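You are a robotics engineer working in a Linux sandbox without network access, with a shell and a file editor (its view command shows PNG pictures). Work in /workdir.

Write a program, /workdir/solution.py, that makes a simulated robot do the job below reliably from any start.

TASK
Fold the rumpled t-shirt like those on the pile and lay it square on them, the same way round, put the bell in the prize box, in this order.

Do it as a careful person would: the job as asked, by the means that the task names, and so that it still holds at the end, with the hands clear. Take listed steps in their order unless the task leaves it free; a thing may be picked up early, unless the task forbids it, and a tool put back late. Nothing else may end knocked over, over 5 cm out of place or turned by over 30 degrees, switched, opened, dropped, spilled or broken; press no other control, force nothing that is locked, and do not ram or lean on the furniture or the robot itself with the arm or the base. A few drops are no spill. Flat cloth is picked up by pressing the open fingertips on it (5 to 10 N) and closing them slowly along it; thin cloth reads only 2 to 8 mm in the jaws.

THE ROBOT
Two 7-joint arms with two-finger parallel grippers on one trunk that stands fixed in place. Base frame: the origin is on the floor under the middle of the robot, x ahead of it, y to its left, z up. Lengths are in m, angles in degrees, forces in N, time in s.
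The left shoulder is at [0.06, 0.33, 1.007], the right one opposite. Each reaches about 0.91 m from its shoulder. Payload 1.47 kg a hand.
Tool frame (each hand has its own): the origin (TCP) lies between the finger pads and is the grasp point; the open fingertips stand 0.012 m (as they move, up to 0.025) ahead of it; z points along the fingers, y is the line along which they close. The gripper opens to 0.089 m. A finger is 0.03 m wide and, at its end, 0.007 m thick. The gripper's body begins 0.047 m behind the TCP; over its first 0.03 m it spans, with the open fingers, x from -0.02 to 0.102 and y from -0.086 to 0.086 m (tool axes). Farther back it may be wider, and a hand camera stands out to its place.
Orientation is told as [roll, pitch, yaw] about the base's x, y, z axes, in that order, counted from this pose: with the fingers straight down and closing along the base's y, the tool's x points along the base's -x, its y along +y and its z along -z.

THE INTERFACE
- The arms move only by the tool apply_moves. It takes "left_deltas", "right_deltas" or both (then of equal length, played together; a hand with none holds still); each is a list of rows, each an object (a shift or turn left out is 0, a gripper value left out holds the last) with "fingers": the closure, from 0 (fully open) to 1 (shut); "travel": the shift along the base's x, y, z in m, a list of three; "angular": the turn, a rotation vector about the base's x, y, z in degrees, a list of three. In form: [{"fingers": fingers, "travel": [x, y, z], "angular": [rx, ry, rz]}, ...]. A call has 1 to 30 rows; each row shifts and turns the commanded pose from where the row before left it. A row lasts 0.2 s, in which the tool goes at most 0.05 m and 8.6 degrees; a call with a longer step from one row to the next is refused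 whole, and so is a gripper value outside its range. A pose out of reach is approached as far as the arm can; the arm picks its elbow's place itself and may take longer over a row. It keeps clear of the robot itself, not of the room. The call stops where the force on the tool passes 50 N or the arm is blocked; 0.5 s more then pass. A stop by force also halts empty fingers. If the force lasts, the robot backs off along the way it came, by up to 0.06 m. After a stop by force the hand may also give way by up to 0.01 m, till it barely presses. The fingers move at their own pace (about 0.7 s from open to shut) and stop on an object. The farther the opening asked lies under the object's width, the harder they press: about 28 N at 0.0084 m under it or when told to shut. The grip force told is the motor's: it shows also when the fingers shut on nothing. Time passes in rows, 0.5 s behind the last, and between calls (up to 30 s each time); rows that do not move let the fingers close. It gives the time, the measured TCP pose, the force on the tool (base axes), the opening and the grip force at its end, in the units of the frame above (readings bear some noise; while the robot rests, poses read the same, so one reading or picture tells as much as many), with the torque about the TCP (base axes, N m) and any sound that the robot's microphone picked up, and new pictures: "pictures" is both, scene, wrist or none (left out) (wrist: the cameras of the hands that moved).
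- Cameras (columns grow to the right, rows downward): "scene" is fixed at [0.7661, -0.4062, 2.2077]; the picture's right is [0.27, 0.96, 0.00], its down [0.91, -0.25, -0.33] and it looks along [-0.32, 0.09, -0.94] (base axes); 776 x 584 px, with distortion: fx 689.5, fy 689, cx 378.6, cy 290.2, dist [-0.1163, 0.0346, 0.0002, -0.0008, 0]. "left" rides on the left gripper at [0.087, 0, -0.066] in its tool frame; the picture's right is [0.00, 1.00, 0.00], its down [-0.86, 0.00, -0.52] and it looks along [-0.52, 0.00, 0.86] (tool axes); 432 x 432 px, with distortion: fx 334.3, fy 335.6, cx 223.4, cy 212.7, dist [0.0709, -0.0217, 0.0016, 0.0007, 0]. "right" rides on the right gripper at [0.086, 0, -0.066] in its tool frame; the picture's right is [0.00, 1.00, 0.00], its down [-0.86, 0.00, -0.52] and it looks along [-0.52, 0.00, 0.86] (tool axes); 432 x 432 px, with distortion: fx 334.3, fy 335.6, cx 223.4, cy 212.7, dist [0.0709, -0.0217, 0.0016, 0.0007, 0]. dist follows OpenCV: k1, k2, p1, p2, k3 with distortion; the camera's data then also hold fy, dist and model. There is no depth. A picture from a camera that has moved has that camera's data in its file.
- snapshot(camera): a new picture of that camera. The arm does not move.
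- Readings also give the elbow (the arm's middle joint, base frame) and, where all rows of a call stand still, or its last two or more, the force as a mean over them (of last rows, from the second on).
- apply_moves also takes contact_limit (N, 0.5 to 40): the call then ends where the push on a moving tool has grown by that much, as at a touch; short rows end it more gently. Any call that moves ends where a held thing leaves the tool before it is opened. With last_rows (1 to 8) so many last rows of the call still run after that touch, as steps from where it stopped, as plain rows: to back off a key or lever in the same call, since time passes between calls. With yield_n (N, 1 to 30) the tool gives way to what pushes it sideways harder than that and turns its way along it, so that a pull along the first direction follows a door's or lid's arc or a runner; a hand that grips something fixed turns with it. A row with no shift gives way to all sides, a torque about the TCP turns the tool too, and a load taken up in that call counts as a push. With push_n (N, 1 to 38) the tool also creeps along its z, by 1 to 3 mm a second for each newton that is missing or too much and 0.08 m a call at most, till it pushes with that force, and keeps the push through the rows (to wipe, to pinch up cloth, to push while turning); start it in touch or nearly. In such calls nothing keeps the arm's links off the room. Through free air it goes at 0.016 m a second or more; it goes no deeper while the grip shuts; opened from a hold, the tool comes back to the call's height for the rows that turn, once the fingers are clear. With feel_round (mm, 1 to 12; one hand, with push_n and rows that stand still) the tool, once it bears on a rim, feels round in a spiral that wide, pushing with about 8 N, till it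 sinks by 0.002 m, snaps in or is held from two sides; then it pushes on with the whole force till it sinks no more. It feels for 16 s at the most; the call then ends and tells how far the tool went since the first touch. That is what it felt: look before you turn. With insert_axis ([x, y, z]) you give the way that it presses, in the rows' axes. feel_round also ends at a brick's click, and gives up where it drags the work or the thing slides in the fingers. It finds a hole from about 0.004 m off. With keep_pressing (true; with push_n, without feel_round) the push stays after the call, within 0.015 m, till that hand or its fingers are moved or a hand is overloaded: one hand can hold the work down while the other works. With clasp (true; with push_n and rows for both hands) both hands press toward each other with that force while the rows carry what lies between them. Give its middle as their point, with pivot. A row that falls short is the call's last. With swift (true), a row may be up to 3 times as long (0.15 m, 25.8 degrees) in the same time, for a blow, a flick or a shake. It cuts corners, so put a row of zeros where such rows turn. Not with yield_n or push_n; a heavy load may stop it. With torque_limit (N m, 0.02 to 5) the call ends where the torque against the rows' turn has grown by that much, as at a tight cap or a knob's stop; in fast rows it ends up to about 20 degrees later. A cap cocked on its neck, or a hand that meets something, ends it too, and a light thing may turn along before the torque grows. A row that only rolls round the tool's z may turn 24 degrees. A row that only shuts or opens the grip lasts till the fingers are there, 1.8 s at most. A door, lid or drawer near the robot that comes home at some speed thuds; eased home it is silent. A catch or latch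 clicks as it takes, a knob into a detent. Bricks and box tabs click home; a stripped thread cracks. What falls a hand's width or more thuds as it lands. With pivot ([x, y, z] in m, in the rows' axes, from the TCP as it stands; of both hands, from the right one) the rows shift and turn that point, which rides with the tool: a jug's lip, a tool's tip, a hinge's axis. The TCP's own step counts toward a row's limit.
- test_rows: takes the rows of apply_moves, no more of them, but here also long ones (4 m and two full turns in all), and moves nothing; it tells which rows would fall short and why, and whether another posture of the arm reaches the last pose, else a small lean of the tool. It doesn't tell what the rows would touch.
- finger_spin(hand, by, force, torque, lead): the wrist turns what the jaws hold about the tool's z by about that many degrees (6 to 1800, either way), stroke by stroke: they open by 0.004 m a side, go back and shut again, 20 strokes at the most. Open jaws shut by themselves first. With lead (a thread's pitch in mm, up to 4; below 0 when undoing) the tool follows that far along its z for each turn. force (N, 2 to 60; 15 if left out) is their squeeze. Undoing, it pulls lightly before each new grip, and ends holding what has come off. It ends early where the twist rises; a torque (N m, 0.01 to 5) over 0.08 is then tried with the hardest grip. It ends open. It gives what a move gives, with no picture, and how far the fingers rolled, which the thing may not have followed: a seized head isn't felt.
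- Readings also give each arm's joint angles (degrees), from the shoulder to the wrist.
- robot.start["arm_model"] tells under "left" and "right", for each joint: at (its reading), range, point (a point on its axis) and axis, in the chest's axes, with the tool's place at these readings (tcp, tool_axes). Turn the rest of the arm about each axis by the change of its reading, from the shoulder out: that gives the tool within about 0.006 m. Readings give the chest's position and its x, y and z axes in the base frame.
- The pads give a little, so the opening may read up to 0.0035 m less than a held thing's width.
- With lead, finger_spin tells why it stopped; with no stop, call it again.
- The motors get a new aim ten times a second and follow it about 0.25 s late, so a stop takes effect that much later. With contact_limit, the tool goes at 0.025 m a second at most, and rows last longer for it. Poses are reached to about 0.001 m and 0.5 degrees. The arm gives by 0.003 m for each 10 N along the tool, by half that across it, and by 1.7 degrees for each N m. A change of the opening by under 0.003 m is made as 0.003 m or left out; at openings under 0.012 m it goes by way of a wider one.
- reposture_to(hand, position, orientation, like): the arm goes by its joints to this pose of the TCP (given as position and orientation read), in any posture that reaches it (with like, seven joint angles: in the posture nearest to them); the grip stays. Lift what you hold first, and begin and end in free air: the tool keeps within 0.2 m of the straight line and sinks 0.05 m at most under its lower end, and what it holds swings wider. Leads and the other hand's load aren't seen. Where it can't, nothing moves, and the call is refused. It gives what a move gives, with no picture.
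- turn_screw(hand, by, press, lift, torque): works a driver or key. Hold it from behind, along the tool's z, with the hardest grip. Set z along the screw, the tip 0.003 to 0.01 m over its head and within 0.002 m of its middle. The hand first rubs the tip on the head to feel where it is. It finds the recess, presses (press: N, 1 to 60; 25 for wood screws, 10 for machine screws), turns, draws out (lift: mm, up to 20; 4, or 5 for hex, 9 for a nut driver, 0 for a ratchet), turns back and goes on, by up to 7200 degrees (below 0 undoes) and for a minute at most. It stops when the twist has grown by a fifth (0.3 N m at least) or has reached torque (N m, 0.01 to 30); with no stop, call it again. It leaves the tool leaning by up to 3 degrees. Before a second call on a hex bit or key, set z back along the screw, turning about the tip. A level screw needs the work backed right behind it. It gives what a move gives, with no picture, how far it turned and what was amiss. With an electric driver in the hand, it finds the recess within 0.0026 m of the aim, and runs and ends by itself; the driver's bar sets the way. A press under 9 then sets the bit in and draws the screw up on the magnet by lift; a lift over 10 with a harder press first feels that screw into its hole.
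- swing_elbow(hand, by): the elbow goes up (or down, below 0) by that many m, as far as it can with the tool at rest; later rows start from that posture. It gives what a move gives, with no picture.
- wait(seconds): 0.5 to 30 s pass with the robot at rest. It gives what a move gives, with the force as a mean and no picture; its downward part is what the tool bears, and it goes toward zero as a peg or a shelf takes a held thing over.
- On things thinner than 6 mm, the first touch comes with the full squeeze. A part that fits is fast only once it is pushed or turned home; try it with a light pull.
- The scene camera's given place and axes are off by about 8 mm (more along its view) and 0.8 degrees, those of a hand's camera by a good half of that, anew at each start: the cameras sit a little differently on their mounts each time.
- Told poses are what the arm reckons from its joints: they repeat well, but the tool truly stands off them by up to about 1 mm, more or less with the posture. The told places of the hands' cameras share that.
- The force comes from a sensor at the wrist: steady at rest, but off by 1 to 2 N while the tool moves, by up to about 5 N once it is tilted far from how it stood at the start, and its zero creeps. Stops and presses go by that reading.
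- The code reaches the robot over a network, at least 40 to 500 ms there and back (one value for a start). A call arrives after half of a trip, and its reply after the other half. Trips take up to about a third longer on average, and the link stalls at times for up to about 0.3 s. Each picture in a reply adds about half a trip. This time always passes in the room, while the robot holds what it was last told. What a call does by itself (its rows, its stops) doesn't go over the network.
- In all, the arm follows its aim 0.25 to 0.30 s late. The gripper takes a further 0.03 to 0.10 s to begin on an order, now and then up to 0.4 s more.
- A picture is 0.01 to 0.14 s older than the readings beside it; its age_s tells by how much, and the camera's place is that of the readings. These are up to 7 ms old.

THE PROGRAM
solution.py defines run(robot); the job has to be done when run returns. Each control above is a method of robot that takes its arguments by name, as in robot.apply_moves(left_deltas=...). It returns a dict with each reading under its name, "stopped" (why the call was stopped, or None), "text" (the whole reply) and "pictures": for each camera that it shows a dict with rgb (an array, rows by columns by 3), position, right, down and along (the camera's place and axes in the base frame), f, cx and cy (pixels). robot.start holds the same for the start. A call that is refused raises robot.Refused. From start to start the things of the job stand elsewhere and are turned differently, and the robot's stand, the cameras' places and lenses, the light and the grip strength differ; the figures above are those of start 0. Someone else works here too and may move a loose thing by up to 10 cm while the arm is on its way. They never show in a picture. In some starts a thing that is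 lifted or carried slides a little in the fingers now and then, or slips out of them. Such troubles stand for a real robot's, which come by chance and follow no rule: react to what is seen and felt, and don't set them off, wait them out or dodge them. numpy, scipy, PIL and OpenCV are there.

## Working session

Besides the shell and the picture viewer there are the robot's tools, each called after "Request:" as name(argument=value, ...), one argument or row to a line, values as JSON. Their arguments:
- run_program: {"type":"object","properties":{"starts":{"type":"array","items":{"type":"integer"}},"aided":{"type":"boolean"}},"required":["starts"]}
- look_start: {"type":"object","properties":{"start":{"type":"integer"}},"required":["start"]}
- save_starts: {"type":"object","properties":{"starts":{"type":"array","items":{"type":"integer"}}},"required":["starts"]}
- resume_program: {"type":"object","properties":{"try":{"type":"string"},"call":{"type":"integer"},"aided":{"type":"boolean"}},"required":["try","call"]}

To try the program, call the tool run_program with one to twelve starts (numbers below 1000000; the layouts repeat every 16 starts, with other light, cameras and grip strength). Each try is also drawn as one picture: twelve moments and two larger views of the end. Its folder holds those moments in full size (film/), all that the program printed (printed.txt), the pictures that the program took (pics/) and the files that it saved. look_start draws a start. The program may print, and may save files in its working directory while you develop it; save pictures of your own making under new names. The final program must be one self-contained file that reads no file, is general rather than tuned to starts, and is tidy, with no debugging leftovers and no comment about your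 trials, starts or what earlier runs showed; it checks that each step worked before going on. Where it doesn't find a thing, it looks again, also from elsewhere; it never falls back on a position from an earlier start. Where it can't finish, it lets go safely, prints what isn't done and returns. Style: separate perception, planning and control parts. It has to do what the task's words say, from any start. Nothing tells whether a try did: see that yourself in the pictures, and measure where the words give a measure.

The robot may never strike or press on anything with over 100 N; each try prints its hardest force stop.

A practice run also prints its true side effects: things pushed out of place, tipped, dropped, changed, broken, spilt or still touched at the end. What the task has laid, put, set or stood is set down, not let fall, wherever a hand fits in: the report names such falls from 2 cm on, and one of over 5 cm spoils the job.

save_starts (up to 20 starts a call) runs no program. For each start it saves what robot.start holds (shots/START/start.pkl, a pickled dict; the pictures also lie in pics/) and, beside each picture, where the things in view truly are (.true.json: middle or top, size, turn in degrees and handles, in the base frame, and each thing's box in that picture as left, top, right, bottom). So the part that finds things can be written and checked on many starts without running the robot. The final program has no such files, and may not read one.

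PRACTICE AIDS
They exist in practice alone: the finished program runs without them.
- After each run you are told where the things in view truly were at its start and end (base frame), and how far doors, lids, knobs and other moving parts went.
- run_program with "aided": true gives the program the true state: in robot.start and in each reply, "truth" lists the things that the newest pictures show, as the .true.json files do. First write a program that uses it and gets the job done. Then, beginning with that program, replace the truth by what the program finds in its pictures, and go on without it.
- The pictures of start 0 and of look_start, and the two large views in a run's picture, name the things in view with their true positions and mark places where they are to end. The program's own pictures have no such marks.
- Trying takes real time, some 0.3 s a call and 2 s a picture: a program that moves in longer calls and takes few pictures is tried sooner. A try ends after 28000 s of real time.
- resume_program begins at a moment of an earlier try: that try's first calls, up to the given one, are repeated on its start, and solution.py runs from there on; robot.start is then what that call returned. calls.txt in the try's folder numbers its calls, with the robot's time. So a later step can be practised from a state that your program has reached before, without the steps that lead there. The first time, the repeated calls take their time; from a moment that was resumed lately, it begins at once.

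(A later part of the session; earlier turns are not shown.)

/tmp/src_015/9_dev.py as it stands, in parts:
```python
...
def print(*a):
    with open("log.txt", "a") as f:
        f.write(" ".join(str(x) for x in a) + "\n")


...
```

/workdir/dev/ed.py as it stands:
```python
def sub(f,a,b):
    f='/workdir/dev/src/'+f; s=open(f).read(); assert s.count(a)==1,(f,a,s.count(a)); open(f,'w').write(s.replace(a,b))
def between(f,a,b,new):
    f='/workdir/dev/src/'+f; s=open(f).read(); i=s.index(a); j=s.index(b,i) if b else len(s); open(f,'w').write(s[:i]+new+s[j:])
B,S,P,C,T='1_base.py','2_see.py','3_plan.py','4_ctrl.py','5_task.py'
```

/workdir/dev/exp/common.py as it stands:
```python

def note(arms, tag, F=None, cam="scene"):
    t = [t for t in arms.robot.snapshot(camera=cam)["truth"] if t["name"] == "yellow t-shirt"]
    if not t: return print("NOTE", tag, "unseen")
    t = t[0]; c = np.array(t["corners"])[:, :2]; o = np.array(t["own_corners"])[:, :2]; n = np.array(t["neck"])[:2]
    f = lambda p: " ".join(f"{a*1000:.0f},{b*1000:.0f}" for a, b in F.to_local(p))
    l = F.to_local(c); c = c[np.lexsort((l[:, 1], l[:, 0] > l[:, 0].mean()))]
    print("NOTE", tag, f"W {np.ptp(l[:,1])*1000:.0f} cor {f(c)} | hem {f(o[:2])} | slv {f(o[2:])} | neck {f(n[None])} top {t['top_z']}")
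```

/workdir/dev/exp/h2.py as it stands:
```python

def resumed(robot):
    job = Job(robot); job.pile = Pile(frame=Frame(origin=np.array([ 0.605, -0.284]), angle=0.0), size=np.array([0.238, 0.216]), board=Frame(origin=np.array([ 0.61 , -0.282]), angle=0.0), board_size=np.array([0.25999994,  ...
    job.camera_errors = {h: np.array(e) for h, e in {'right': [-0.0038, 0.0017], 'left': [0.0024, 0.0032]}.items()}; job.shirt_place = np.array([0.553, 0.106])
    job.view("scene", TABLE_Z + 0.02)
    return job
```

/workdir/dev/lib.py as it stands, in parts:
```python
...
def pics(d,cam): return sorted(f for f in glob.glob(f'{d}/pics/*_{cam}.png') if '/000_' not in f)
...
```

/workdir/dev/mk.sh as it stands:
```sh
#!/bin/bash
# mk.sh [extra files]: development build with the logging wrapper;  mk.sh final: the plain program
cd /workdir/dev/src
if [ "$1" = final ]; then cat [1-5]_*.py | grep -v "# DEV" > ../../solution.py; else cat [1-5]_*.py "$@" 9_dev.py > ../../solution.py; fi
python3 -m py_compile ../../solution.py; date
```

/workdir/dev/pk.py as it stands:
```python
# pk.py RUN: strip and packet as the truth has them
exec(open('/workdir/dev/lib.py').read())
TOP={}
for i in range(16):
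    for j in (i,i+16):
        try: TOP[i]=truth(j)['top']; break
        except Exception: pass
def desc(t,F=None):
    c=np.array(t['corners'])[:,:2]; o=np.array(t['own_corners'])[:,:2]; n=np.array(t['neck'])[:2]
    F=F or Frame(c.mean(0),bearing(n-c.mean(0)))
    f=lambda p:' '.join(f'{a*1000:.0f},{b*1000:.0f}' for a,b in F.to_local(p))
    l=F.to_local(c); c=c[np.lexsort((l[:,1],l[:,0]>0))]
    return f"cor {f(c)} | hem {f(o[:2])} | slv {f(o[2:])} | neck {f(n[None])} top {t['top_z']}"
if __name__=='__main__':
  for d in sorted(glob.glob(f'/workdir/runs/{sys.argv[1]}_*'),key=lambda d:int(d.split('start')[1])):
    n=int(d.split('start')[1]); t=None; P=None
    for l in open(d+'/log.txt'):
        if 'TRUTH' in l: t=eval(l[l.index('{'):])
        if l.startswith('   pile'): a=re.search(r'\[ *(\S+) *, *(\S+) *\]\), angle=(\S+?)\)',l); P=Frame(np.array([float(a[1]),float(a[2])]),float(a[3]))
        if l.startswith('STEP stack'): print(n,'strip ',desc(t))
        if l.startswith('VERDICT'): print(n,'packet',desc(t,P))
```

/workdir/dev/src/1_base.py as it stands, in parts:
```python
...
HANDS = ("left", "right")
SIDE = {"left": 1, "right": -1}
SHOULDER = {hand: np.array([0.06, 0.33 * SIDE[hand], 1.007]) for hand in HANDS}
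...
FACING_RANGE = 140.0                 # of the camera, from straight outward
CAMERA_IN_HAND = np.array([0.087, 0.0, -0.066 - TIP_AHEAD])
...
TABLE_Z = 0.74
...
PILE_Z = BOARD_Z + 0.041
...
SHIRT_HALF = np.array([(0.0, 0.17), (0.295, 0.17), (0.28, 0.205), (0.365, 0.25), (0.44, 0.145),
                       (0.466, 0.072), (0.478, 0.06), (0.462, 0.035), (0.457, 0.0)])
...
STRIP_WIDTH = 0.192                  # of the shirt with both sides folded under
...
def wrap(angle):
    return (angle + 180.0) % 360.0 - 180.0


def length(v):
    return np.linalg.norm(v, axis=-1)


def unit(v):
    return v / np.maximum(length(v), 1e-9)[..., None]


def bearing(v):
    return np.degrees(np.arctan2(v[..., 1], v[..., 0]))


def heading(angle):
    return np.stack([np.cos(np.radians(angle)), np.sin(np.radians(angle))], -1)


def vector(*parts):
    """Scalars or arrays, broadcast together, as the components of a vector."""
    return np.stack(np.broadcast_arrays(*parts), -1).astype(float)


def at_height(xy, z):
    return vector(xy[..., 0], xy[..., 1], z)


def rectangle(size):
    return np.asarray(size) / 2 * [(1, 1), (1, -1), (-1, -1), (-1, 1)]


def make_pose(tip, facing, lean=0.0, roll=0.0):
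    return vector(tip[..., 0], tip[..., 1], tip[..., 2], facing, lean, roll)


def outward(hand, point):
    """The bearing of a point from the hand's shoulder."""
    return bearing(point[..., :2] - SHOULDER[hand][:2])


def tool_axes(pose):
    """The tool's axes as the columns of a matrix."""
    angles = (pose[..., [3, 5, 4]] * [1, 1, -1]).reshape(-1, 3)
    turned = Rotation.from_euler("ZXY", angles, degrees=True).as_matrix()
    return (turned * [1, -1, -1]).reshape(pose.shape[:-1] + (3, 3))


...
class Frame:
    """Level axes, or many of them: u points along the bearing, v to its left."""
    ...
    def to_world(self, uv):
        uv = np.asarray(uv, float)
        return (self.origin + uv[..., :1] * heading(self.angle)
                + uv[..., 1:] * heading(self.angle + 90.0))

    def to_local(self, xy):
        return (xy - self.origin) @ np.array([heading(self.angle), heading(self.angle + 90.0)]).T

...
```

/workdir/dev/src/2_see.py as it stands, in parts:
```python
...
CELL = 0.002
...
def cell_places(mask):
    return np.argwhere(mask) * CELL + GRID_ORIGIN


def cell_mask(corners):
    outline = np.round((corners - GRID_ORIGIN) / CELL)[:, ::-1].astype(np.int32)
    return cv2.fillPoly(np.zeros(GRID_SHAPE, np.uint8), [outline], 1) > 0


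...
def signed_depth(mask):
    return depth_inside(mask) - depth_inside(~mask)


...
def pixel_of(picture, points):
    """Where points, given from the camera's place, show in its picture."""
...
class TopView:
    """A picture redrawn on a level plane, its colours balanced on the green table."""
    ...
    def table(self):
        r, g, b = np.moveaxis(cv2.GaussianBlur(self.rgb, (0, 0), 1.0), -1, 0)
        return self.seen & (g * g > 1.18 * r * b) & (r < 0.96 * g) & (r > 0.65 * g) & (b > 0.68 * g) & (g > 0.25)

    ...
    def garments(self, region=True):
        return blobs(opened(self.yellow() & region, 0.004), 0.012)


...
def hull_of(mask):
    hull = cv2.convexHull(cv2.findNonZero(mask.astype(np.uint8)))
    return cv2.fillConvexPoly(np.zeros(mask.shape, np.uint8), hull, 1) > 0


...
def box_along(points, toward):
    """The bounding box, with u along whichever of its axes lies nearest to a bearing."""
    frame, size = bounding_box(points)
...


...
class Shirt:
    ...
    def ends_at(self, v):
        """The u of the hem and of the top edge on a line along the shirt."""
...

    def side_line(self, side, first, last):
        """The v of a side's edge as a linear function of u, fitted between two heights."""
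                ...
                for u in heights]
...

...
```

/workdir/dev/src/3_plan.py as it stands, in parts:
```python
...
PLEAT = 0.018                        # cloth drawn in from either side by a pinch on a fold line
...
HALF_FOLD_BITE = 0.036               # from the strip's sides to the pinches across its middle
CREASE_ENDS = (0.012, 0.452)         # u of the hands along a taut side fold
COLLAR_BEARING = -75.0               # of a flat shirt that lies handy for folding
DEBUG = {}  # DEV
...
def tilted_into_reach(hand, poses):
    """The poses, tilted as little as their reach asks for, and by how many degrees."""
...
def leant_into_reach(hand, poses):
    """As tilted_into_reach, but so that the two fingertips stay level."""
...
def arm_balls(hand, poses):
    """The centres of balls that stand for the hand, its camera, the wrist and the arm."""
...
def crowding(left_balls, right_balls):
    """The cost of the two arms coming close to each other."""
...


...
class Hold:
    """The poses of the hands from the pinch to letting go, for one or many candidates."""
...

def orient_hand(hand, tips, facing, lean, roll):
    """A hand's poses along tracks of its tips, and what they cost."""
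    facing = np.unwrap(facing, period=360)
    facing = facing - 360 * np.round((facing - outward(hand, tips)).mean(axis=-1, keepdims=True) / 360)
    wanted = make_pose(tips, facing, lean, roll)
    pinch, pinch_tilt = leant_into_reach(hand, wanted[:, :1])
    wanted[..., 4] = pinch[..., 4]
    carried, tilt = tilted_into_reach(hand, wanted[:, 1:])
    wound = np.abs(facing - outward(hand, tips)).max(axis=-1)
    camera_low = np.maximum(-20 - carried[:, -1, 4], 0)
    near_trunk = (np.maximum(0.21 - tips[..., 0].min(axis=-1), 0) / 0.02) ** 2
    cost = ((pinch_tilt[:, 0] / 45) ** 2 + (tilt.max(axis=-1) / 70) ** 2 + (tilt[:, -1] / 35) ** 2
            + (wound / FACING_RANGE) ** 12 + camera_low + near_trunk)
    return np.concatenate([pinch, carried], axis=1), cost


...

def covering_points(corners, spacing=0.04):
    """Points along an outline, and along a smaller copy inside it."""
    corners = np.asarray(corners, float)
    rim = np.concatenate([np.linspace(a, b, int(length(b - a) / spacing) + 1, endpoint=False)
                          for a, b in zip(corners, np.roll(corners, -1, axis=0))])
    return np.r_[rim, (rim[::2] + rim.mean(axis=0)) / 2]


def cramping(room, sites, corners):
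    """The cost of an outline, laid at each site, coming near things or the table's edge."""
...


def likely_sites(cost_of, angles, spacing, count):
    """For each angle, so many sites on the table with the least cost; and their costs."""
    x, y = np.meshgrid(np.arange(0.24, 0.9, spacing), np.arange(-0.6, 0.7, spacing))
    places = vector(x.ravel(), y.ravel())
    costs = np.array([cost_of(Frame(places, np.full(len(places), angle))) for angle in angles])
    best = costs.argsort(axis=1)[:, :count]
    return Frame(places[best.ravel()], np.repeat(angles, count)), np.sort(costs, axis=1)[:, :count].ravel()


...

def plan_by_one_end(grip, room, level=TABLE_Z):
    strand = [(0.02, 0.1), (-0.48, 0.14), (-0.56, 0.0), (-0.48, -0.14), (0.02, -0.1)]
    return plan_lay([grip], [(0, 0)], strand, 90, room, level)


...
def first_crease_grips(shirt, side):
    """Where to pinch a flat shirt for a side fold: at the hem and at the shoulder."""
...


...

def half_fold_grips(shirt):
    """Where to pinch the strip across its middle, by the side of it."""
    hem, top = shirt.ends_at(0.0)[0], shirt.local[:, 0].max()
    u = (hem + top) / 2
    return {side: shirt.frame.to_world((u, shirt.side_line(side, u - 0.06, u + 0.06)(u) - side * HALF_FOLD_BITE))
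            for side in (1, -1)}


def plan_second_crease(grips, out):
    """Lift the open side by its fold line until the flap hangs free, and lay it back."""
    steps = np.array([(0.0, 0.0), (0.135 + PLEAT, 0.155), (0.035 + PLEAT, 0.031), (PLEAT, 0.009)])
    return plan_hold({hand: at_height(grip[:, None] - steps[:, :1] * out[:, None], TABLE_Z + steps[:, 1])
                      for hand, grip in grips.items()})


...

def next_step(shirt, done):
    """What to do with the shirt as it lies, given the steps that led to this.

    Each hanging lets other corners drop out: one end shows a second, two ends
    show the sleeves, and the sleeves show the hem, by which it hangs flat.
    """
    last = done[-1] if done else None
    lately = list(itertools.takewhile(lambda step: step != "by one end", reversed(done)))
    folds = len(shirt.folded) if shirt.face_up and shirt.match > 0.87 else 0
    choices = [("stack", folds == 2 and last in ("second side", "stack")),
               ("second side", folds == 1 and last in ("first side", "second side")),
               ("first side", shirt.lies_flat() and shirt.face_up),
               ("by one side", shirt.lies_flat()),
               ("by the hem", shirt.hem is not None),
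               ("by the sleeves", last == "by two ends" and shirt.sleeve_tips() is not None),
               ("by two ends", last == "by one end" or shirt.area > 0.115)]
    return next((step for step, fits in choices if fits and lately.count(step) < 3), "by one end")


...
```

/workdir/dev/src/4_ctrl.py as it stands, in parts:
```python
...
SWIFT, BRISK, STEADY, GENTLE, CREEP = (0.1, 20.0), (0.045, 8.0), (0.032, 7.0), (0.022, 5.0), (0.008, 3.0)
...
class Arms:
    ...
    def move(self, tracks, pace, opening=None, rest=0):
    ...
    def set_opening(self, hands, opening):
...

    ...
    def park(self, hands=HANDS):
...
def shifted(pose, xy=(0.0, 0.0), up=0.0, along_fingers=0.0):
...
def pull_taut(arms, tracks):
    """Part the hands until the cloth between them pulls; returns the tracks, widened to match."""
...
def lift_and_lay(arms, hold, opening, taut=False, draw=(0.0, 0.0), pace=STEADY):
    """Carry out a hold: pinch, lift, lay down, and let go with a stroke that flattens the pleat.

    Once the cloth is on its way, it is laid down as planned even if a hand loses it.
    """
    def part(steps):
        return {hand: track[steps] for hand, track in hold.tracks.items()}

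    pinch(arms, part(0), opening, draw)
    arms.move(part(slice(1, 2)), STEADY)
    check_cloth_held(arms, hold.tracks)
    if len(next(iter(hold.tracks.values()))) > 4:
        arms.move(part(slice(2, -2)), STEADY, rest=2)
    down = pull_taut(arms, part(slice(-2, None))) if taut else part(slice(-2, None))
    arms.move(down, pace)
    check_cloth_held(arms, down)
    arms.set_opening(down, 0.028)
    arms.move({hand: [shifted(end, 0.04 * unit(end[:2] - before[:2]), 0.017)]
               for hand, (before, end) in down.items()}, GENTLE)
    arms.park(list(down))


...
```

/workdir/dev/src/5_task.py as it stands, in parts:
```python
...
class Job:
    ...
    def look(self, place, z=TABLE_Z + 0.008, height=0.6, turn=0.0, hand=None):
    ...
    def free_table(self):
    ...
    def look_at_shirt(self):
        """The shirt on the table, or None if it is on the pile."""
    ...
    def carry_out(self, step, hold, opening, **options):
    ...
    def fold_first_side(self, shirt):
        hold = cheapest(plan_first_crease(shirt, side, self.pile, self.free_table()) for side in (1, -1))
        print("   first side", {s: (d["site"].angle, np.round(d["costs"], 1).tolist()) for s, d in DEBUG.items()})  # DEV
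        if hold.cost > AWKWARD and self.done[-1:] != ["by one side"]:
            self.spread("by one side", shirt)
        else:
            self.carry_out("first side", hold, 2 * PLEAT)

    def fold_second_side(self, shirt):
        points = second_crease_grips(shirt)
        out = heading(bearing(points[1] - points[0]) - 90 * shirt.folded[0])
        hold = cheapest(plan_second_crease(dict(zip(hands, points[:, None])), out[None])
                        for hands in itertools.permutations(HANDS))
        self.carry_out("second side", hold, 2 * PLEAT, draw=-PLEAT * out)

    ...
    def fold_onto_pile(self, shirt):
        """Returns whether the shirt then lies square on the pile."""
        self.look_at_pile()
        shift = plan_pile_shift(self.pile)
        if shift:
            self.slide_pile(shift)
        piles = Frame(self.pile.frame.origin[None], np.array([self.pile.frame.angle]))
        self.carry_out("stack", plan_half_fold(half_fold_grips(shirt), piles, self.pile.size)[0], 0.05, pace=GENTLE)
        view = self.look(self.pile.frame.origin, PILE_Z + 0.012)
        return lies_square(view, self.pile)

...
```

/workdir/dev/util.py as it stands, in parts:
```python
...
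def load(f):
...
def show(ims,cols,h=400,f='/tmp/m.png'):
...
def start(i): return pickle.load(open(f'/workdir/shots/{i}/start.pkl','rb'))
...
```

```bash
cd /workdir/dev; cp -r src src_016; cat > /tmp/e.py <<'EOF'
exec(open('/workdir/dev/ed.py').read())
between(P,'def orient_hand','def covering_points','''def orient_hand(hand, tips, facing, lean, roll, splay):
    """A hand's poses along tracks of its tips, and what they cost. After the pinch it leans on by the splay."""
    facing = np.unwrap(facing, period=360)
    facing = facing - 360 * np.round((facing - outward(hand, tips)).mean(axis=-1, keepdims=True) / 360)
    wanted = make_pose(tips, facing, lean, roll)
    pinch, pinch_tilt = leant_into_reach(hand, wanted[:, :1])
    wanted[..., 4] = pinch[..., 4] + splay
    carried, tilt = tilted_into_reach(hand, wanted[:, 1:])
    wound = np.abs(facing - outward(hand, tips)).max(axis=-1)
    camera = carried[:, -1, :3] + tool_axes(carried[:, -1]) @ CAMERA_IN_HAND
    camera_low = np.maximum(TABLE_Z + 0.065 - camera[:, 2], 0) / 0.002
    near_trunk = (np.maximum(0.21 - tips[..., 0].min(axis=-1), 0) / 0.02) ** 2
    cost = ((pinch_tilt[:, 0] / 45) ** 2 + (tilt.max(axis=-1) / 70) ** 2 + (tilt[:, -1] / 35) ** 2
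            + (wound / FACING_RANGE) ** 12 + camera_low + near_trunk)
    return np.concatenate([pinch, carried], axis=1), cost


def plan_hold(tips, twists=(0, 180), close=False, trail=0.0, extra=0.0):
    """The best poses for tracks of fingertips, given as (candidate, step, xyz) for each hand.

    A twist is the camera's bearing from the line between the hands: at 0 and 180
    the pinched pleat runs along that line. Hands that work close together lean
    their wrists apart. With trail, the fingers tilt away from the robot. The extra
    cost of each candidate is added to that of its poses.
    """
    if len(tips) == 1:
        (hand, track), = tips.items()
        line = outward(hand, track)
    else:
        line = bearing(tips["right"] - tips["left"])
    options = {hand: [] for hand in tips}
    for (hand, track), twist in itertools.product(tips.items(), twists):
        along = np.cos(np.radians(twist))
        inward = along * SIDE[hand]
        lean, splay = (30.0 if inward > 0 else -12.0, inward * SPLAY) if close else (0.0, 0.0)
        poses, cost = orient_hand(hand, track, line + twist, lean, np.multiply(trail, along), splay)
        options[hand].append((poses, cost + 0.3 * (1 - along ** 2), arm_balls(hand, poses)))
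    pairings = list(itertools.product(*options.values()))
    costs = np.array([sum(option[1] for option in pairing) for pairing in pairings])
    if len(tips) == 2:
        costs += [crowding(one[2], other[2]).max(axis=-1) for one, other in pairings]
    best, each = costs.argmin(axis=0), np.arange(costs.shape[1])
    return Hold({hand: np.array([pairing[i][0] for pairing in pairings])[best, each]
                 for i, hand in enumerate(tips)}, costs.min(axis=0) + extra)


''')
between(P,'def likely_sites','def plan_by_one_end','''def likely_sites(cost_of, grips, count):
    """So many sites on the table that cost little and have each set of grips near the shoulders; and their costs."""
    x, y, angle = (axis.ravel() for axis in np.mgrid[0.24:0.9:0.02, -0.6:0.7:0.02, -180:180:15.0])
    sites = Frame(vector(x, y), angle)
    strain = sum(straining(sites.to_world(np.array(places)[:, None])) for places in grips)
    sites, strain = sites[strain < 10], strain[strain < 10]
    cost = cost_of(sites)
    best = (cost + strain).argsort()[:count]
    return sites[best], cost[best]


def straining(places):
    """A rough cost of reaching one or two places, whichever hand takes which."""
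    return np.min([sum((length(place - SHOULDER[hand][:2]) / 0.75) ** 10 for hand, place in zip(hands, places))
                   for hands in itertools.permutations(HANDS, len(places))], axis=0)


def off_middle(sites, uv):
    """A slight cost that keeps the work where both hands reach it easily."""
    return (length(sites.to_world(uv) - [0.5, 0.0]) / 0.3) ** 2


def part_way(start, end, share):
    """The places of the hands on their way. Two turn about their middle without crossing the arms."""
    before, after = start - start.mean(axis=0), end - end.mean(axis=0)
    own_side = np.array([[90.0], [-90.0]])[:len(start)]
    first, last = wrap(bearing(before) - own_side), wrap(bearing(after) - own_side)
    radius = length(before) + share * (length(after) - length(before))
    middle = (start + share * (end - start)).mean(axis=0)
    return middle + radius[..., None] * heading(own_side + first + share * (last - first))


def table_landing(hang, drag):
    """The way down for cloth that hangs so far below the hands, as (back from its end, z)."""
    return [(hang + drag, TABLE_Z + hang + 0.02), (0.045, TABLE_Z + 0.04), (0.0, TABLE_Z + 0.012)]


def laying_tracks(grips, ends, way, landing, level=TABLE_Z, rise=GRADUAL_RISE):
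    """Fingertip places that lift cloth at the grips and lay it down trailing behind the hands.

    Grips and ends are given as (hand, candidate, xy), the result as (hand, candidate, step, xyz).
    """
    down = [at_height(ends - back * way, z) for back, z in landing]
    up = [at_height(part_way(grips, down[0][..., :2], share), level + lifted * (landing[0][1] - level))
          for share, lifted in rise]
    return np.stack(up + down, axis=-2)


def cheapest(holds):
    return min((hold[hold.cost.argmin()] for hold in holds), key=lambda hold: hold.cost)


def plan_lay(grips, ends, outline, wanted, room, level=TABLE_Z):
    """Hang the shirt from one or two grips and lay it on free table.

    The ends are the grips' places in the outline that it will have, whose u had
    best point toward the wanted bearing.
    """
    grips, ends, outline = (np.array(points, float) for points in (grips, ends, outline))
    way, line = ends[0] - outline.mean(axis=0), unit(ends[-1] - ends[0])
    way = unit(way - line * (way @ line))
    landing = table_landing(((ends[0] - outline) @ way).max(), 0.065)

    def cost_of(sites):
        return (cramping(room, sites, outline) + off_middle(sites, outline.mean(axis=0))
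                + np.abs(wrap(sites.angle - wanted)) / 100)

    def hold(hands, order, twists):
        tracks = laying_tracks(grips[::order, None], sites.to_world(ends[::order, None]),
                               heading(sites.angle + bearing(way)), landing, level)
        return plan_hold(dict(zip(hands, tracks)), twists, extra=cost)

    sites, cost = likely_sites(cost_of, [ends], 1200)
    if len(grips) == 1:
        return cheapest(hold([hand], 1, [0]) for hand in HANDS)
    return cheapest(hold(HANDS, order, range(0, 360, 60)) for order in (1, -1))


''')
between(P,'def plan_second_crease','def next_step','''def with_margin(grips):
    """The grips of the left and right hand a little farther out, as the cloth may come to lie."""
    return np.array([grip + 0.02 * heading(outward(hand, grip)) for hand, grip in zip(HANDS, grips)])


def plan_second_crease(grips, out):
    """Lift the open side by its fold line until the flap hangs free, and lay it back."""
    steps = np.array([(0.0, 0.0), (0.135 + PLEAT, 0.155), (0.035 + PLEAT, 0.031), (PLEAT, 0.009)])
    return plan_hold({hand: at_height(grip[:, None] - steps[:, :1] * out[:, None], TABLE_Z + steps[:, 1])
                      for hand, grip in zip(HANDS, grips)})


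def plan_half_fold(grips, piles, size):
    """Lift the strip by its middle, hang its ends over the pile's far edge and draw the fold to the near one."""
    ends = vector(-size[0] / 2 + PLEAT, np.array([0.5, -0.5]) * (length(grips[0] - grips[1]).mean() + SPREAD))
    far = size[0] - PLEAT
    landing = np.array([(far + 0.035, 0.26), (far + 0.02, 0.215), (far - 0.08, 0.185), (0.045, 0.048), (0.0, 0.02)])
    tracks = laying_tracks(grips, piles.to_world(ends[:, None]), -heading(piles.angle), landing + (0, PILE_Z),
                           rise=STRAIGHT_RISE)
    return plan_hold(dict(zip(HANDS, tracks)), close=True, trail=[0, 0, 20, 38, 52, 50, 45, 40, 40])


def plan_pile_shift(pile):
    """How far along y the pile has to slide for both hands to work over it, with some reach to spare."""
    side = np.sign(pile.frame.origin[1])
    shifts = -side * np.r_[0, np.arange(0.04, 0.6, 0.02)]
    piles = Frame(pile.frame.origin + vector(0.01, shifts + 0.02 * side), pile.frame.angle + 0 * shifts)
    grips = Frame(np.array([0.5, 0.0]), pile.frame.angle).to_world([[(0, 0.06)], [(0, -0.06)]])
    cost = plan_half_fold(grips, piles, pile.size).cost
    return shifts[np.argmin(cost + 2.0 * np.abs(shifts) + 0.15 * (shifts != 0))]


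def plan_first_crease(shirt, side, pile, free):
    """Fold one side under, laying the shirt where the later folds can be made too."""
    slid = vector(0, plan_pile_shift(pile))
    board = pile.board.to_world(rectangle(pile.board_size))
    off_board = signed_depth(~hull_of(cell_mask(board) | cell_mask(board + slid)))
    half, room = STRIP_WIDTH / 2, signed_depth(free)
    spread = np.r_[SHIRT_HALF[:7] * [1, -side], [(0.48, side * half), (0, side * half)]]

    def cost_of(sites):
        return (cramping(room, sites, spread) + 0.5 * off_middle(sites, (0.24, 0))
                + cramping(off_board, sites, rectangle((0.52, STRIP_WIDTH + 0.04)) + [0.24, 0])
                + cramping(off_board, sites, rectangle((0.06, 0.34)) + [0.24, 0])
                + (wrap(sites.angle - pile.frame.angle) / 80) ** 4)

    folds = [vector(CREASE_ENDS, side * (half - PLEAT)), vector(CREASE_ENDS, -side * half),
             vector(0.24, np.array([1, -1]) * (half - HALF_FOLD_BITE))]
    sites, cost = likely_sites(cost_of, folds, 1500)
    ends, second, last = (sites.to_world(places[:, None]) for places in folds)
    way = heading(sites.angle + side * 90)
    piles = Frame(pile.frame.origin + slid + 0 * sites.origin, pile.frame.angle + 0 * sites.angle)
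    c2 = np.min([plan_second_crease(with_margin(second[::order]), -way).cost for order in (1, -1)], axis=0); c3 = plan_half_fold(with_margin(last), piles, pile.size).cost; c0 = cost  # DEV
    cost = (cost + np.min([plan_second_crease(with_margin(second[::order]), -way).cost for order in (1, -1)], axis=0)
            + plan_half_fold(with_margin(last), piles, pile.size).cost)
    grips = first_crease_grips(shirt, side)[:, None]
    tracks = [laying_tracks(grips[::order], ends[::order], way, table_landing(0.34, 0.035)) for order in (1, -1)]
    hs = [plan_hold(dict(zip(HANDS, each)), extra=cost) for each in tracks]; h = min(hs, key=lambda h: h.cost.min()); b = h.cost.argmin(); DEBUG[side] = dict(total=h.cost[b], site=sites[b], slid=slid, costs=[c0[b], h.cost[b] - cost[b], c2[b], c3[b]], holds=(h[b], cheapest(plan_second_crease(second[::o, b:b + 1], -way[b:b + 1]) for o in (1, -1)), plan_half_fold(last[:, b:b + 1], piles[b:b + 1], pile.size)[0])); return h[b]  # DEV
    return cheapest(plan_hold(dict(zip(HANDS, each)), extra=cost) for each in tracks)


''')
between(P,'def half_fold_grips','def with_margin','''def half_fold_grips(shirt):
    """Where to pinch the strip across its middle, on the left and on the right."""
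    hem, top = shirt.ends_at(0.0)[0], shirt.local[:, 0].max()
    u = (hem + top) / 2 - 0.005
    return shirt.frame.to_world([(u, shirt.side_line(side, u - 0.06, u + 0.06)(u) - side * HALF_FOLD_BITE)
                                 for side in (1, -1)])


''')
sub(P,'CREASE_ENDS = (','''SPREAD, SPLAY = 0.02, 18.0           # the hands part and lean by so much, or the hanging halves flare
GRADUAL_RISE = ((0.0, 0.0), (0.2, 0.4), (0.47, 0.8), (0.74, 1.0))     # shares of the way and of the height
STRAIGHT_RISE = ((0.0, 0.0), (0.0, 0.9), (0.35, 1.0), (0.7, 1.0))
CREASE_ENDS = (''')
sub(C,'''    if len(next(iter(hold.tracks.values()))) > 4:
        arms.move(part(slice(2, -2)), STEADY, rest=2)
    down = pull_taut(arms, part(slice(-2, None))) if taut else part(slice(-2, None))
    arms.move(down, pace)
''','''    down = part(slice(2, None))
    if len(next(iter(hold.tracks.values()))) > 5:
        arms.move(part(slice(2, 5)), STEADY, rest=2)
        down = part(slice(5, None))
    if taut:
        down = pull_taut(arms, down)
    arms.move(down, pace)
''')
sub(T,'''        hold = cheapest(plan_first_crease(shirt, side, self.pile, self.free_table()) for side in (1, -1))''','''        hold = min((plan_first_crease(shirt, side, self.pile, self.free_table()) for side in (1, -1)),
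                   key=lambda each: each.cost)''')
sub(T,'''        hold = cheapest(plan_second_crease(dict(zip(hands, points[:, None])), out[None])
                        for hands in itertools.permutations(HANDS))''','''        hold = cheapest(plan_second_crease(points[::order, None], out[None]) for order in (1, -1))''')
sub(T,'''        self.carry_out("stack", plan_half_fold(half_fold_grips(shirt), piles, self.pile.size)[0], 0.05, pace=GENTLE)''','''        hold = plan_half_fold(half_fold_grips(shirt)[:, None], piles, self.pile.size)[0]
        self.carry_out("stack", hold, 0.05, pace=GENTLE)''')
EOF
python3 /tmp/e.py
cat > exp/b.py <<'EOF'

def run(robot):
    job = resumed(robot); arms = job.arms
    shirt = job.look_at_shirt(); arms.park()
    piles = Frame(job.pile.frame.origin[None], np.array([job.pile.frame.angle]))
    hold = plan_half_fold(half_fold_grips(shirt)[:, None], piles, job.pile.size)[0]
    print(hold)
    part = lambda s: {h: t[s] for h, t in hold.tracks.items()}
    F = job.pile.frame
    pinch(arms, part(0), 0.05, (0, 0))
    arms.move(part(slice(1, 5)), STEADY, rest=2); note(arms, "top", F)
    for k in range(5, 9):
        arms.move(part(slice(k, k + 1)), GENTLE); note(arms, k, F)
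    arms.set_opening(HANDS, 0.028); note(arms, "open", F)
    arms.move({hand: [shifted(t[-1], 0.04 * unit(t[-1, :2] - t[-2, :2]), 0.017)] for hand, t in hold.tracks.items()}, GENTLE)
    note(arms, "off", F)
    arms.park(); note(arms, "parked", F)
    job.look(F.origin, PILE_Z + 0.012, height=0.45)
EOF
sub(){ :; }; python3 - <<'EOF'
exec(open('/workdir/dev/ed.py').read())
sub(C,'''    arms.move({hand: [shifted(end, 0.04 * unit(end[:2] - before[:2]), 0.017)]
               for hand, (before, end) in down.items()}, GENTLE)''','''    arms.move({hand: [shifted(end, 0.04 * unit(end[:2] - before[:2]), 0.017)]
               for hand, (*_, before, end) in down.items()}, GENTLE)''')
EOF
./mk.sh ../exp/h2.py ../exp/common.py ../exp/b.py
```

```text
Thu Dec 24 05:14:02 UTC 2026
```

Request:
resume_program(
  try="016_start2",
  call=110,
  aided=true,
)

```text
start 2: the program ran to its end; ended at 374 s after 26 calls; force stops 0; side effects: club board was pushed out of place; picture: runs/019_start2/film.png
truly, at the start (base frame, m): yellow t-shirt middle [0.654, 0.046, 0.775], its own corners (two of the hem, then the upper outer ends) [[0.594, 0.019, 0.741], [0.644, 0.068, 0.741], [0.762, 0.04, 0.741], [0.68, 0.008, 0.741]], the middle of its top edge [0.671, 0.024, 0.816], 17% lying open; bell middle [0.298, -0.479, 0.759], turned 146.0 degrees; club box top [0.368, -0.7, 0.761], turned -87.0 degrees; prize board middle [0.365, -0.637, 0.748], turned -87.0 degrees; prize box middle [0.368, -0.7, 0.774], turned -87.0 degrees; red reflector middle [0.38, -0.744, 0.772], turned -1.0 degrees; folded yellow t-shirt middle [0.602, -0.659, 0.788], turned -88.0 degrees; folded yellow t-shirt middle [0.61, -0.654, 0.767], turned -91.0 degrees; t-shirt board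 middle [0.607, -0.656, 0.748], turned -89.0 degrees
truly, at the end (base frame, m): yellow t-shirt middle [0.609, -0.287, 0.81], its own corners (two of the hem, then the upper outer ends) [[0.726, -0.232, 0.806], [0.715, -0.328, 0.81], [0.675, -0.276, 0.812], [0.678, -0.281, 0.806]], the middle of its top edge [0.725, -0.301, 0.802], 29% lying open; bell middle [0.298, -0.479, 0.759], turned 146.0 degrees; club box top [0.368, -0.7, 0.761], turned -87.0 degrees; folded yellow t-shirt middle [0.603, -0.286, 0.788], turned -89.0 degrees; folded yellow t-shirt middle [0.612, -0.281, 0.767], turned -91.0 degrees; t-shirt board middle [0.608, -0.283, 0.748], turned -90.0 degrees
```

```bash
cd /workdir; grep -v TRUTH runs/019_start2/log.txt | cut -c1-260 | grep -v snapshot; ls runs/019_start2/pics | grep png; cat dev/mont.py dev/util.py
```

```text
  [2] look_at_shirt>look>travel>move t=326 rt=4 | l [0.457,0.148,1.258] [-25,31,0] w=88.9 F=[-1.1,-0.2,-0.1] q=[-26,-33,30,101,27,78,-20] 
  [4] park>travel>move t=331 rt=4 | l [0.23,0.691,1.078] [65,0,0] w=88.9 F=[-0.9,0.3,-0.1] q=[-65,-15,0,110,0,85,0] 
Hold(tracks={'left': array([[ 5.70599504e-01,  1.65865168e-01,  7.40000000e-01,
        -1.01185071e+02,  3.00000000e+01,  0.00000000e+00],
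       [ 5.70599504e-01,  1.65865168e-01,  1.02620000e+00,
        -1.01185071e+02,  4.80000000e+01, -9.50652877e-15],
       [ 6.37010007e-01,  3.28010813e-02,  1.05800000e+00,
        -9.72702961e+01,  4.80000000e+01,  2.00000000e+01],
       [ 7.02909514e-01, -1.00492010e-01,  1.05800000e+00,
        -9.33555213e+01,  4.80000000e+01,  3.80000000e+01],
       [ 7.59000000e-01, -2.14963928e-01,  1.05800000e+00,
        -9.00000000e+01,  4.80000000e+01,  5.20000000e+01],
       [ 7.44000000e-01, -2.14963928e-01,  1.01300000e+00,
        -9.00000000e+01,  4.80000000e+01,  5.00000000e+01],
       [ 6.44000000e-01, -2.14963928e-01,  9.83000000e-01,
        -9.00000000e+01,  4.80000000e+01,  4.50000000e+01],
       [ 5.49000000e-01, -2.14963928e-01,  8.46000000e-01,
        -9.00000000e+01,  4.80000000e+01,  4.00000000e+01],
       [ 5.04000000e-01, -2.14963928e-01,  8.18000000e-01,
        -9.00000000e+01,  4.80000000e+01,  4.00000000e+01]]), 'right': array([[ 5.47696018e-01,  5.00357176e-02,  7.40000000e-01,
        -1.01185071e+02, -1.20000000e+01,  0.00000000e+00],
       [ 5.47696018e-01,  5.00357176e-02,  1.02620000e+00,
        -1.01185071e+02, -3.00000000e+01,  1.83629410e-15],
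       [ 6.21182082e-01, -9.12655058e-02,  1.05800000e+00,
        -9.72702961e+01, -3.00000000e+01,  2.00000000e+01],
       [ 6.95179143e-01, -2.32337725e-01,  1.05800000e+00,
        -9.33555213e+01, -3.00000000e+01,  3.80000000e+01],
       [ 7.59000000e-01, -3.53036072e-01,  1.05800000e+00,
        -9.00000000e+01, -3.00000000e+01,  5.20000000e+01],
       [ 7.44000000e-01, -3.53036072e-01,  1.01300000e+00,
        -9.00000000e+01, -3.00000000e+01,  5.00000000e+01],
       [ 6.44000000e-01, -3.53036072e-01,  9.83000000e-01,
        -9.00000000e+01, -3.00000000e+01,  4.50000000e+01],
       [ 5.49000000e-01, -3.53036072e-01,  8.46000000e-01,
        -9.00000000e+01, -3.00000000e+01,  4.00000000e+01],
       [ 5.04000000e-01, -3.53036072e-01,  8.18000000e-01,
        -9.00000000e+01, -3.00000000e+01,  4.00000000e+01]])}, cost=np.float64(0.9285106829900567))
  [5] pinch>travel>move t=335 rt=4 | l [0.574,0.192,0.909] [-101,30,0] w=50.7 F=[-0.8,-0.5,-0.2] q=[-23,19,28,106,24,64,-108] | r [0.545,0.038,0.91] [-101,-12,0] w=49.9 F=[-0.3,-0.4,-0.1] q=[14,23,23,98,0,53,136] 
  [6] pinch>move t=337 rt=10 | l [0.571,0.172,0.757] [-101,30,0] w=50.7 F=[-1.3,0.0,-0.4] q=[-18,34,27,112,22,43,-113] | r [0.547,0.05,0.754] [-101,-12,0] w=49.9 F=[-0.2,-0.6,-0.1] q=[18,38,20,102,-6,33,139] 
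  [7] pinch t=340 rt=26 | l [0.572,0.165,0.752] [-101,30,0] w=7.5 F=[-2.1,0.0,8.9] q=[-18,35,27,112,22,42,-113] | r [0.549,0.054,0.749] [-101,-13,0] w=7.5 F=[-0.3,1.0,6.4] q=[19,39,19,102,-6,32,139] 
  [8] move t=346 rt=68 | l [0.758,-0.214,1.053] [-90,49,51] w=6.5 F=[-1.0,-2.2,-0.6] q=[24,54,26,56,22,12,-106] | r [0.757,-0.355,1.051] [-90,-29,52] w=6.5 F=[0.4,1.8,-0.6] q=[-31,18,23,99,61,37,22] 
NOTE top W 205 cor 155,-108 143,97 219,-108 232,93 | hem 160,47 156,-35 | slv 163,12 146,11 | neck 181,-10 top 1.067
  [10] move t=348 rt=13 | l [0.744,-0.215,1.014] [-90,48,50] w=6.5 F=[-1.6,-2.1,-0.7] q=[21,54,30,64,23,7,-109] | r [0.744,-0.353,1.013] [-90,-30,50] w=6.5 F=[0.0,1.3,-0.4] q=[-31,18,23,103,64,36,18] 
NOTE 5 W 209 cor 119,-83 121,95 202,-108 209,101 | hem 140,48 142,-36 | slv 147,10 130,11 | neck 166,-13 top 1.029
  [12] move t=350 rt=23 | l [0.643,-0.215,0.982] [-90,48,45] w=6.5 F=[-0.9,-1.2,-1.0] q=[13,42,41,92,28,-7,-109] | r [0.644,-0.353,0.983] [-90,-31,45] w=6.5 F=[0.4,0.7,-0.3] q=[-35,3,21,122,69,42,14] 
NOTE 6 W 238 cor 43,-106 43,99 119,-123 131,115 | hem 138,49 135,-41 | slv 97,6 95,3 | neck 135,-18 top 1.0
  [14] move t=353 rt=26 | l [0.549,-0.215,0.847] [-90,48,40] w=6.5 F=[-1.1,-1.3,-1.4] q=[6,57,56,108,23,-29,-114] | r [0.55,-0.353,0.846] [-90,-30,40] w=6.0 F=[0.0,0.8,0.0] q=[-36,5,20,140,83,38,-8] 
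NOTE 7 W 222 cor -53,-105 -52,100 129,-106 125,116 | hem 136,51 134,-45 | slv 95,6 92,3 | neck 142,-21 top 0.863
  [16] move t=355 rt=16 | l [0.505,-0.215,0.818] [-90,48,40] w=6.8 F=[-0.5,-1.3,0.5] q=[6,61,58,114,22,-38,-115] | r [0.505,-0.353,0.818] [-90,-30,40] w=6.5 F=[0.6,1.1,0.3] q=[-37,2,18,148,89,40,-18] 
NOTE 8 W 240 cor -98,-105 -96,100 98,-121 101,119 | hem 121,52 110,-43 | slv 69,8 72,3 | neck 120,-17 top 0.835
  [18] set_opening t=357 rt=15 | l [0.505,-0.215,0.818] [-90,48,40] w=27.6 F=[0.2,-0.1,0.6] q=[6,61,58,114,21,-38,-115] | r [0.504,-0.353,0.818] [-90,-30,40] w=28.3 F=[-0.1,-0.3,0.0] q=[-37,2,18,148,89,40,-18] 
NOTE open W 240 cor -109,-100 -101,97 98,-121 101,119 | hem 121,52 110,-44 | slv 70,8 73,3 | neck 120,-17 top 0.831
  [20] move t=360 rt=12 | l [0.464,-0.215,0.835] [-90,48,40] w=27.6 F=[-1.0,-0.2,-0.8] q=[7,57,60,120,24,-42,-112] | r [0.464,-0.353,0.835] [-90,-30,40] w=28.3 F=[0.0,-0.3,0.0] q=[-38,-8,16,155,86,44,-15] 
NOTE off W 240 cor -110,-101 -102,97 98,-121 101,119 | hem 121,52 110,-44 | slv 70,8 73,3 | neck 120,-17 top 0.831
  [22] park>travel>move t=365 rt=5 | l [0.229,0.692,1.076] [65,0,0] w=27.6 F=[-1.2,0.0,-0.1] q=[-106,25,64,76,157,-92,-160] | r [0.229,-0.693,1.076] [-65,0,0] w=28.3 F=[-0.1,-0.4,0.1] q=[-63,-14,-2,110,-1,85,1] 
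  [23] park>reposture t=370 rt=6 | l [0.23,0.693,1.077] [65,0,0] w=27.6 F=[-1.2,0.2,0.1] q=[-61,-15,-3,110,-1,85,1] 
NOTE parked W 240 cor -110,-101 -102,97 98,-121 101,119 | hem 121,52 110,-44 | slv 70,8 73,3 | neck 120,-17 top 0.831
  [25] look>travel>move t=373 rt=3 | r [0.523,-0.29,1.068] [5,31,0] w=88.9 F=[-0.5,0.2,0.4] q=[-27,-32,27,135,23,44,-17] 
END real 271
144_scene.png
146_left.png
153_scene.png
155_scene.png
157_scene.png
159_scene.png
161_scene.png
163_scene.png
165_scene.png
168_scene.png
170_right.png
import sys,cv2,numpy as np,glob
def mont(ims,cols,h=400):
    ims=[cv2.resize(i,(int(i.shape[1]*h/i.shape[0]),h),interpolation=cv2.INTER_AREA) for i in ims]
    rows=[np.hstack(ims[k:k+cols]) for k in range(0,len(ims),cols)]
    W=max(r.shape[1] for r in rows)
    return np.vstack([np.pad(r,((0,0),(0,W-r.shape[1]),(0,0))) for r in rows])
if __name__=='__main__':
    cols=int(sys.argv[1]);h=int(sys.argv[2])
    ims=[]
    for f in sys.argv[3:]:
        im=cv2.imread(f); im=cv2.resize(im,(int(im.shape[1]*h/im.shape[0]),h),interpolation=cv2.INTER_AREA)
        p=f.split('/'); lab=([x for x in p if 'start' in x] or [''])[0].replace('start','s')+' '+p[-1][:-4]
        cv2.putText(im,lab,(3,12),0,0.4,(255,255,255),1); ims.append(im)
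    cv2.imwrite('/tmp/m.png',mont(ims,cols,h))
import json,cv2,numpy as np,glob,pickle
from mont import mont
def load(f):
    d=json.load(open(f[:-4]+'.json')); d={k:(np.array(v) if isinstance(v,list) else v) for k,v in d.items()}
    d['rgb']=cv2.imread(f)[...,::-1].copy(); return d
def show(ims,cols,h=400,f='/tmp/m.png'):
    cv2.imwrite(f,mont([np.ascontiguousarray(i[...,::-1]) for i in ims],cols,h))
def start(i): return pickle.load(open(f'/workdir/shots/{i}/start.pkl','rb'))
def truth(i):
    T={}
    for c in ['scene','left','right']:
        for t in json.load(open(f'/workdir/shots/{i}/pics/000_{c}.true.json'))['things']:
            n=t['name']
            if n.startswith('folded'): n='top' if t['centre'][2]>0.78 else 'lower'
            T[n]=t
    return T
def grid(o,box,res,step=0.05):
    o=o.copy()
    for x in np.arange(np.ceil(box[0]/step)*step,box[1],step):
        r=int(round((x-box[0])/res)); o[min(r,o.shape[0]-1),::4]=255; cv2.putText(o,f'{x:.2f}',(0,r-2),0,.35,(255,255,255),1)
    for y in np.arange(np.ceil(box[2]/step)*step,box[3],step):
        c=int(round((y-box[2])/res)); o[::4,min(c,o.shape[1]-1)]=255; cv2.putText(o,f'{y:.2f}',(c+1,10),0,.35,(255,255,255),1)
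    return o
```

```bash
cd /workdir/dev; cat > sc.py <<'EOF'
# sc.py RUNDIR x y [half px] [last n]: scene crops round a place + last hand picture
exec(open('/workdir/dev/lib.py').read())
d='/workdir/runs/'+sys.argv[1]; p=np.array([float(sys.argv[2]),float(sys.argv[3]),.85]); h=int(sys.argv[4]); n=int(sys.argv[5])
ims=[]
for f in pics(d,'scene')[-n:]:
    P=load(f); c=pixel_of(P,(p-P['position'])[None])[0].astype(int); im=np.pad(P['rgb'],((h,h),(h,h),(0,0)))[c[1]:c[1]+2*h,c[0]:c[0]+2*h]; ims.append(im)
ims.append(load(sorted(pics(d,'right')+pics(d,'left'))[-1])['rgb'])
show(ims,4,400)
EOF
python3 sc.py 019_start2 .62 -.28 120 7
```

```text
(no output)
```

View /tmp/m.png

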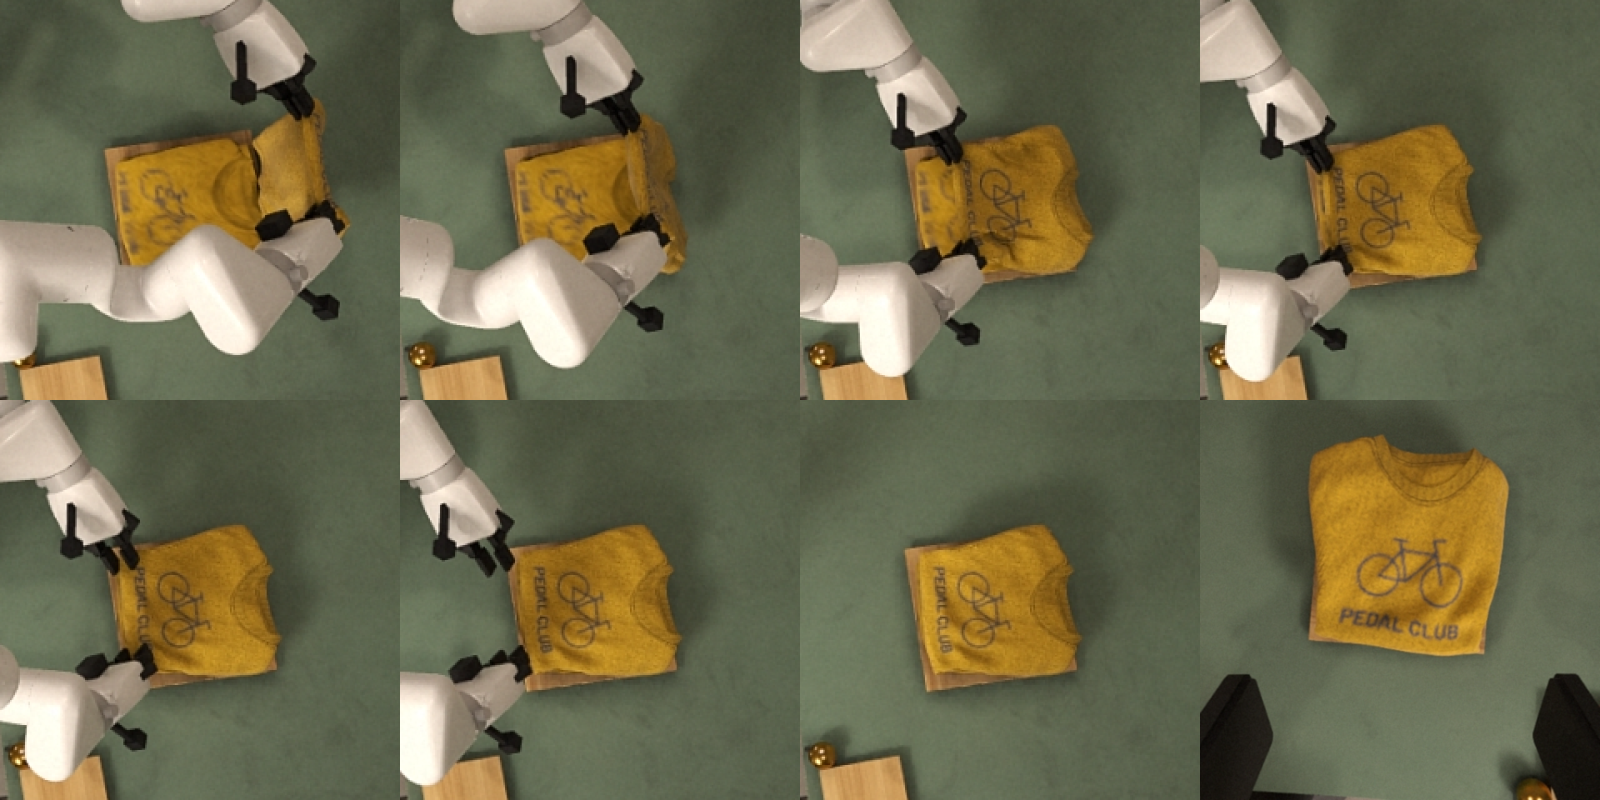

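```bash
cd /workdir/dev; cat > prof.py <<'EOF'
exec(open('/workdir/dev/lib.py').read())
def prof(f,z=.815):
    v=TopView(load(f),z); m=min(v.garments(),key=lambda m:length(cell_places(m).mean(0)-v.eye[:2]-[.07,0])); p=cell_places(m)
    F,s=box_along(p,0); l=F.to_local(p)
    return v,F,f"size {s.round(3)} fill {m.sum()*CELL**2/s.prod():.2f} W "+' '.join(f'{np.ptp(l[abs(l[:,0]-u)<.003,1])*1000:.0f}' for u in np.arange(-.1,.101,.025))
if __name__=='__main__':
    for f in sys.argv[1:]: print(f[-28:],prof(f)[2])
EOF
python3 prof.py ../runs/019_start2/pics/170_right.png; python3 pk.py 016; grep TRUTH ../runs/019_start2/log.txt | tail -1; python3 - <<'EOF'
exec(open('/workdir/dev/prof.py').read().split('if __name')[0])
for d in sorted(glob.glob('/workdir/runs/016_*')):
    P=[f for f in sorted(glob.glob(d+'/pics/*.png'),key=lambda f:int(os.path.basename(f).split('_')[0])) if '/000_' not in f]; k=-1
    for l in open(d+'/log.txt'):
        if '] snapshot' in l: k+=1
        if l.startswith('VERDICT'): print(d[-8:],prof(P[k])[2])
print('pile',prof('/workdir/runs/016_start2/pics/'+sorted(os.listdir('/workdir/runs/016_start2/pics'))[0][:0]+os.path.basename(pics('/workdir/runs/016_start2','right')[0]),.786)[2])
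EOF
```

```text
19_start2/pics/170_right.png size [0.25  0.234] fill 0.88 W 200 206 210 218 222 228 230 234 216
1 strip  cor -228,-101 -233,97 235,-88 227,92 | hem -236,25 -226,-48 | slv 143,-55 139,-11 | neck 235,0 top 0.768
2 strip  cor -227,-91 -232,97 225,-100 234,94 | hem -227,26 -213,-26 | slv 151,-23 130,3 | neck 240,0 top 0.771
2 packet cor -113,-89 -109,89 93,-120 118,107 | hem 128,83 111,-66 | slv 61,21 64,17 | neck 113,-2 top 0.834
3 strip  cor -234,-82 -229,109 225,-99 237,73 | hem -232,39 -225,-31 | slv 135,-14 130,54 | neck 235,0 top 0.773
3 packet cor -108,-83 -106,90 97,-117 117,91 | hem 109,24 118,-79 | slv 41,-8 20,5 | neck 114,15 top 0.842
4 strip  cor -221,-97 -240,85 238,-89 223,100 | hem -237,30 -225,-18 | slv 156,-25 126,-38 | neck 239,-0 top 0.771
4 strip  cor -221,-97 -240,85 238,-89 223,100 | hem -237,30 -225,-18 | slv 156,-25 126,-38 | neck 239,-0 top 0.771
4 strip  cor -221,-97 -240,85 238,-89 223,100 | hem -237,30 -225,-18 | slv 156,-25 126,-38 | neck 239,-0 top 0.771
5 strip  cor -231,-97 -229,93 231,-91 228,94 | hem -223,60 -228,-21 | slv 128,25 133,70 | neck 240,0 top 0.772
10 strip  cor -227,-97 -227,98 223,-90 230,89 | hem -226,21 -233,-44 | slv 121,-61 133,-28 | neck 235,-0 top 0.772
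10 packet cor -116,-80 -112,92 99,-93 109,100 | hem 116,92 99,-52 | slv 25,10 73,46 | neck 108,7 top 0.841
12 strip  cor -224,-92 -235,95 225,-101 234,98 | hem -225,24 -229,-40 | slv 138,-13 140,-43 | neck 237,0 top 0.768
12 packet cor -110,-90 -107,89 111,-94 125,99 | hem 128,46 117,-86 | slv 65,4 70,-4 | neck 113,5 top 0.833
13 strip  cor -231,-105 -234,86 240,-79 226,99 | hem -232,8 -229,-34 | slv 128,-63 121,-29 | neck 241,0 top 0.773
13 packet cor -110,-85 -110,82 90,-125 90,120 | hem 121,61 110,-90 | slv 52,0 53,8 | neck 110,-8 top 0.839
      TRUTH {'corners': [[0.495, -0.385, 0.807], [0.703, -0.405, 0.791], [0.706, -0.165, 0.805], [0.503, -0.187, 0.815]], 'top_z': 0.831, 'own_corners': [[0.726, -0.232, 0.806], [0.715, -0.328, 0.81], [0.675, -0.276, 0.812], [0.678, -0.281, 0.806]], 'lies_open': 0.29, 'neck': [0.725, -0.301, 0.802]}
_start10 size [0.237 0.229] fill 0.85 W 185 195 205 217 225 225 227 223 200
_start12 size [0.236 0.23 ] fill 0.88 W 187 192 199 207 217 223 227 227 204
_start13 size [0.237 0.242] fill 0.82 W 176 182 190 198 206 221 233 241 216
6_start2 size [0.244 0.256] fill 0.82 W 190 196 202 212 222 236 248 256 232
6_start3 size [0.246 0.226] fill 0.88 W 184 193 199 205 209 217 221 223 219
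pile size [0.242 0.216] fill 0.90 W 194 198 206 210 212 214 214 212 196
```

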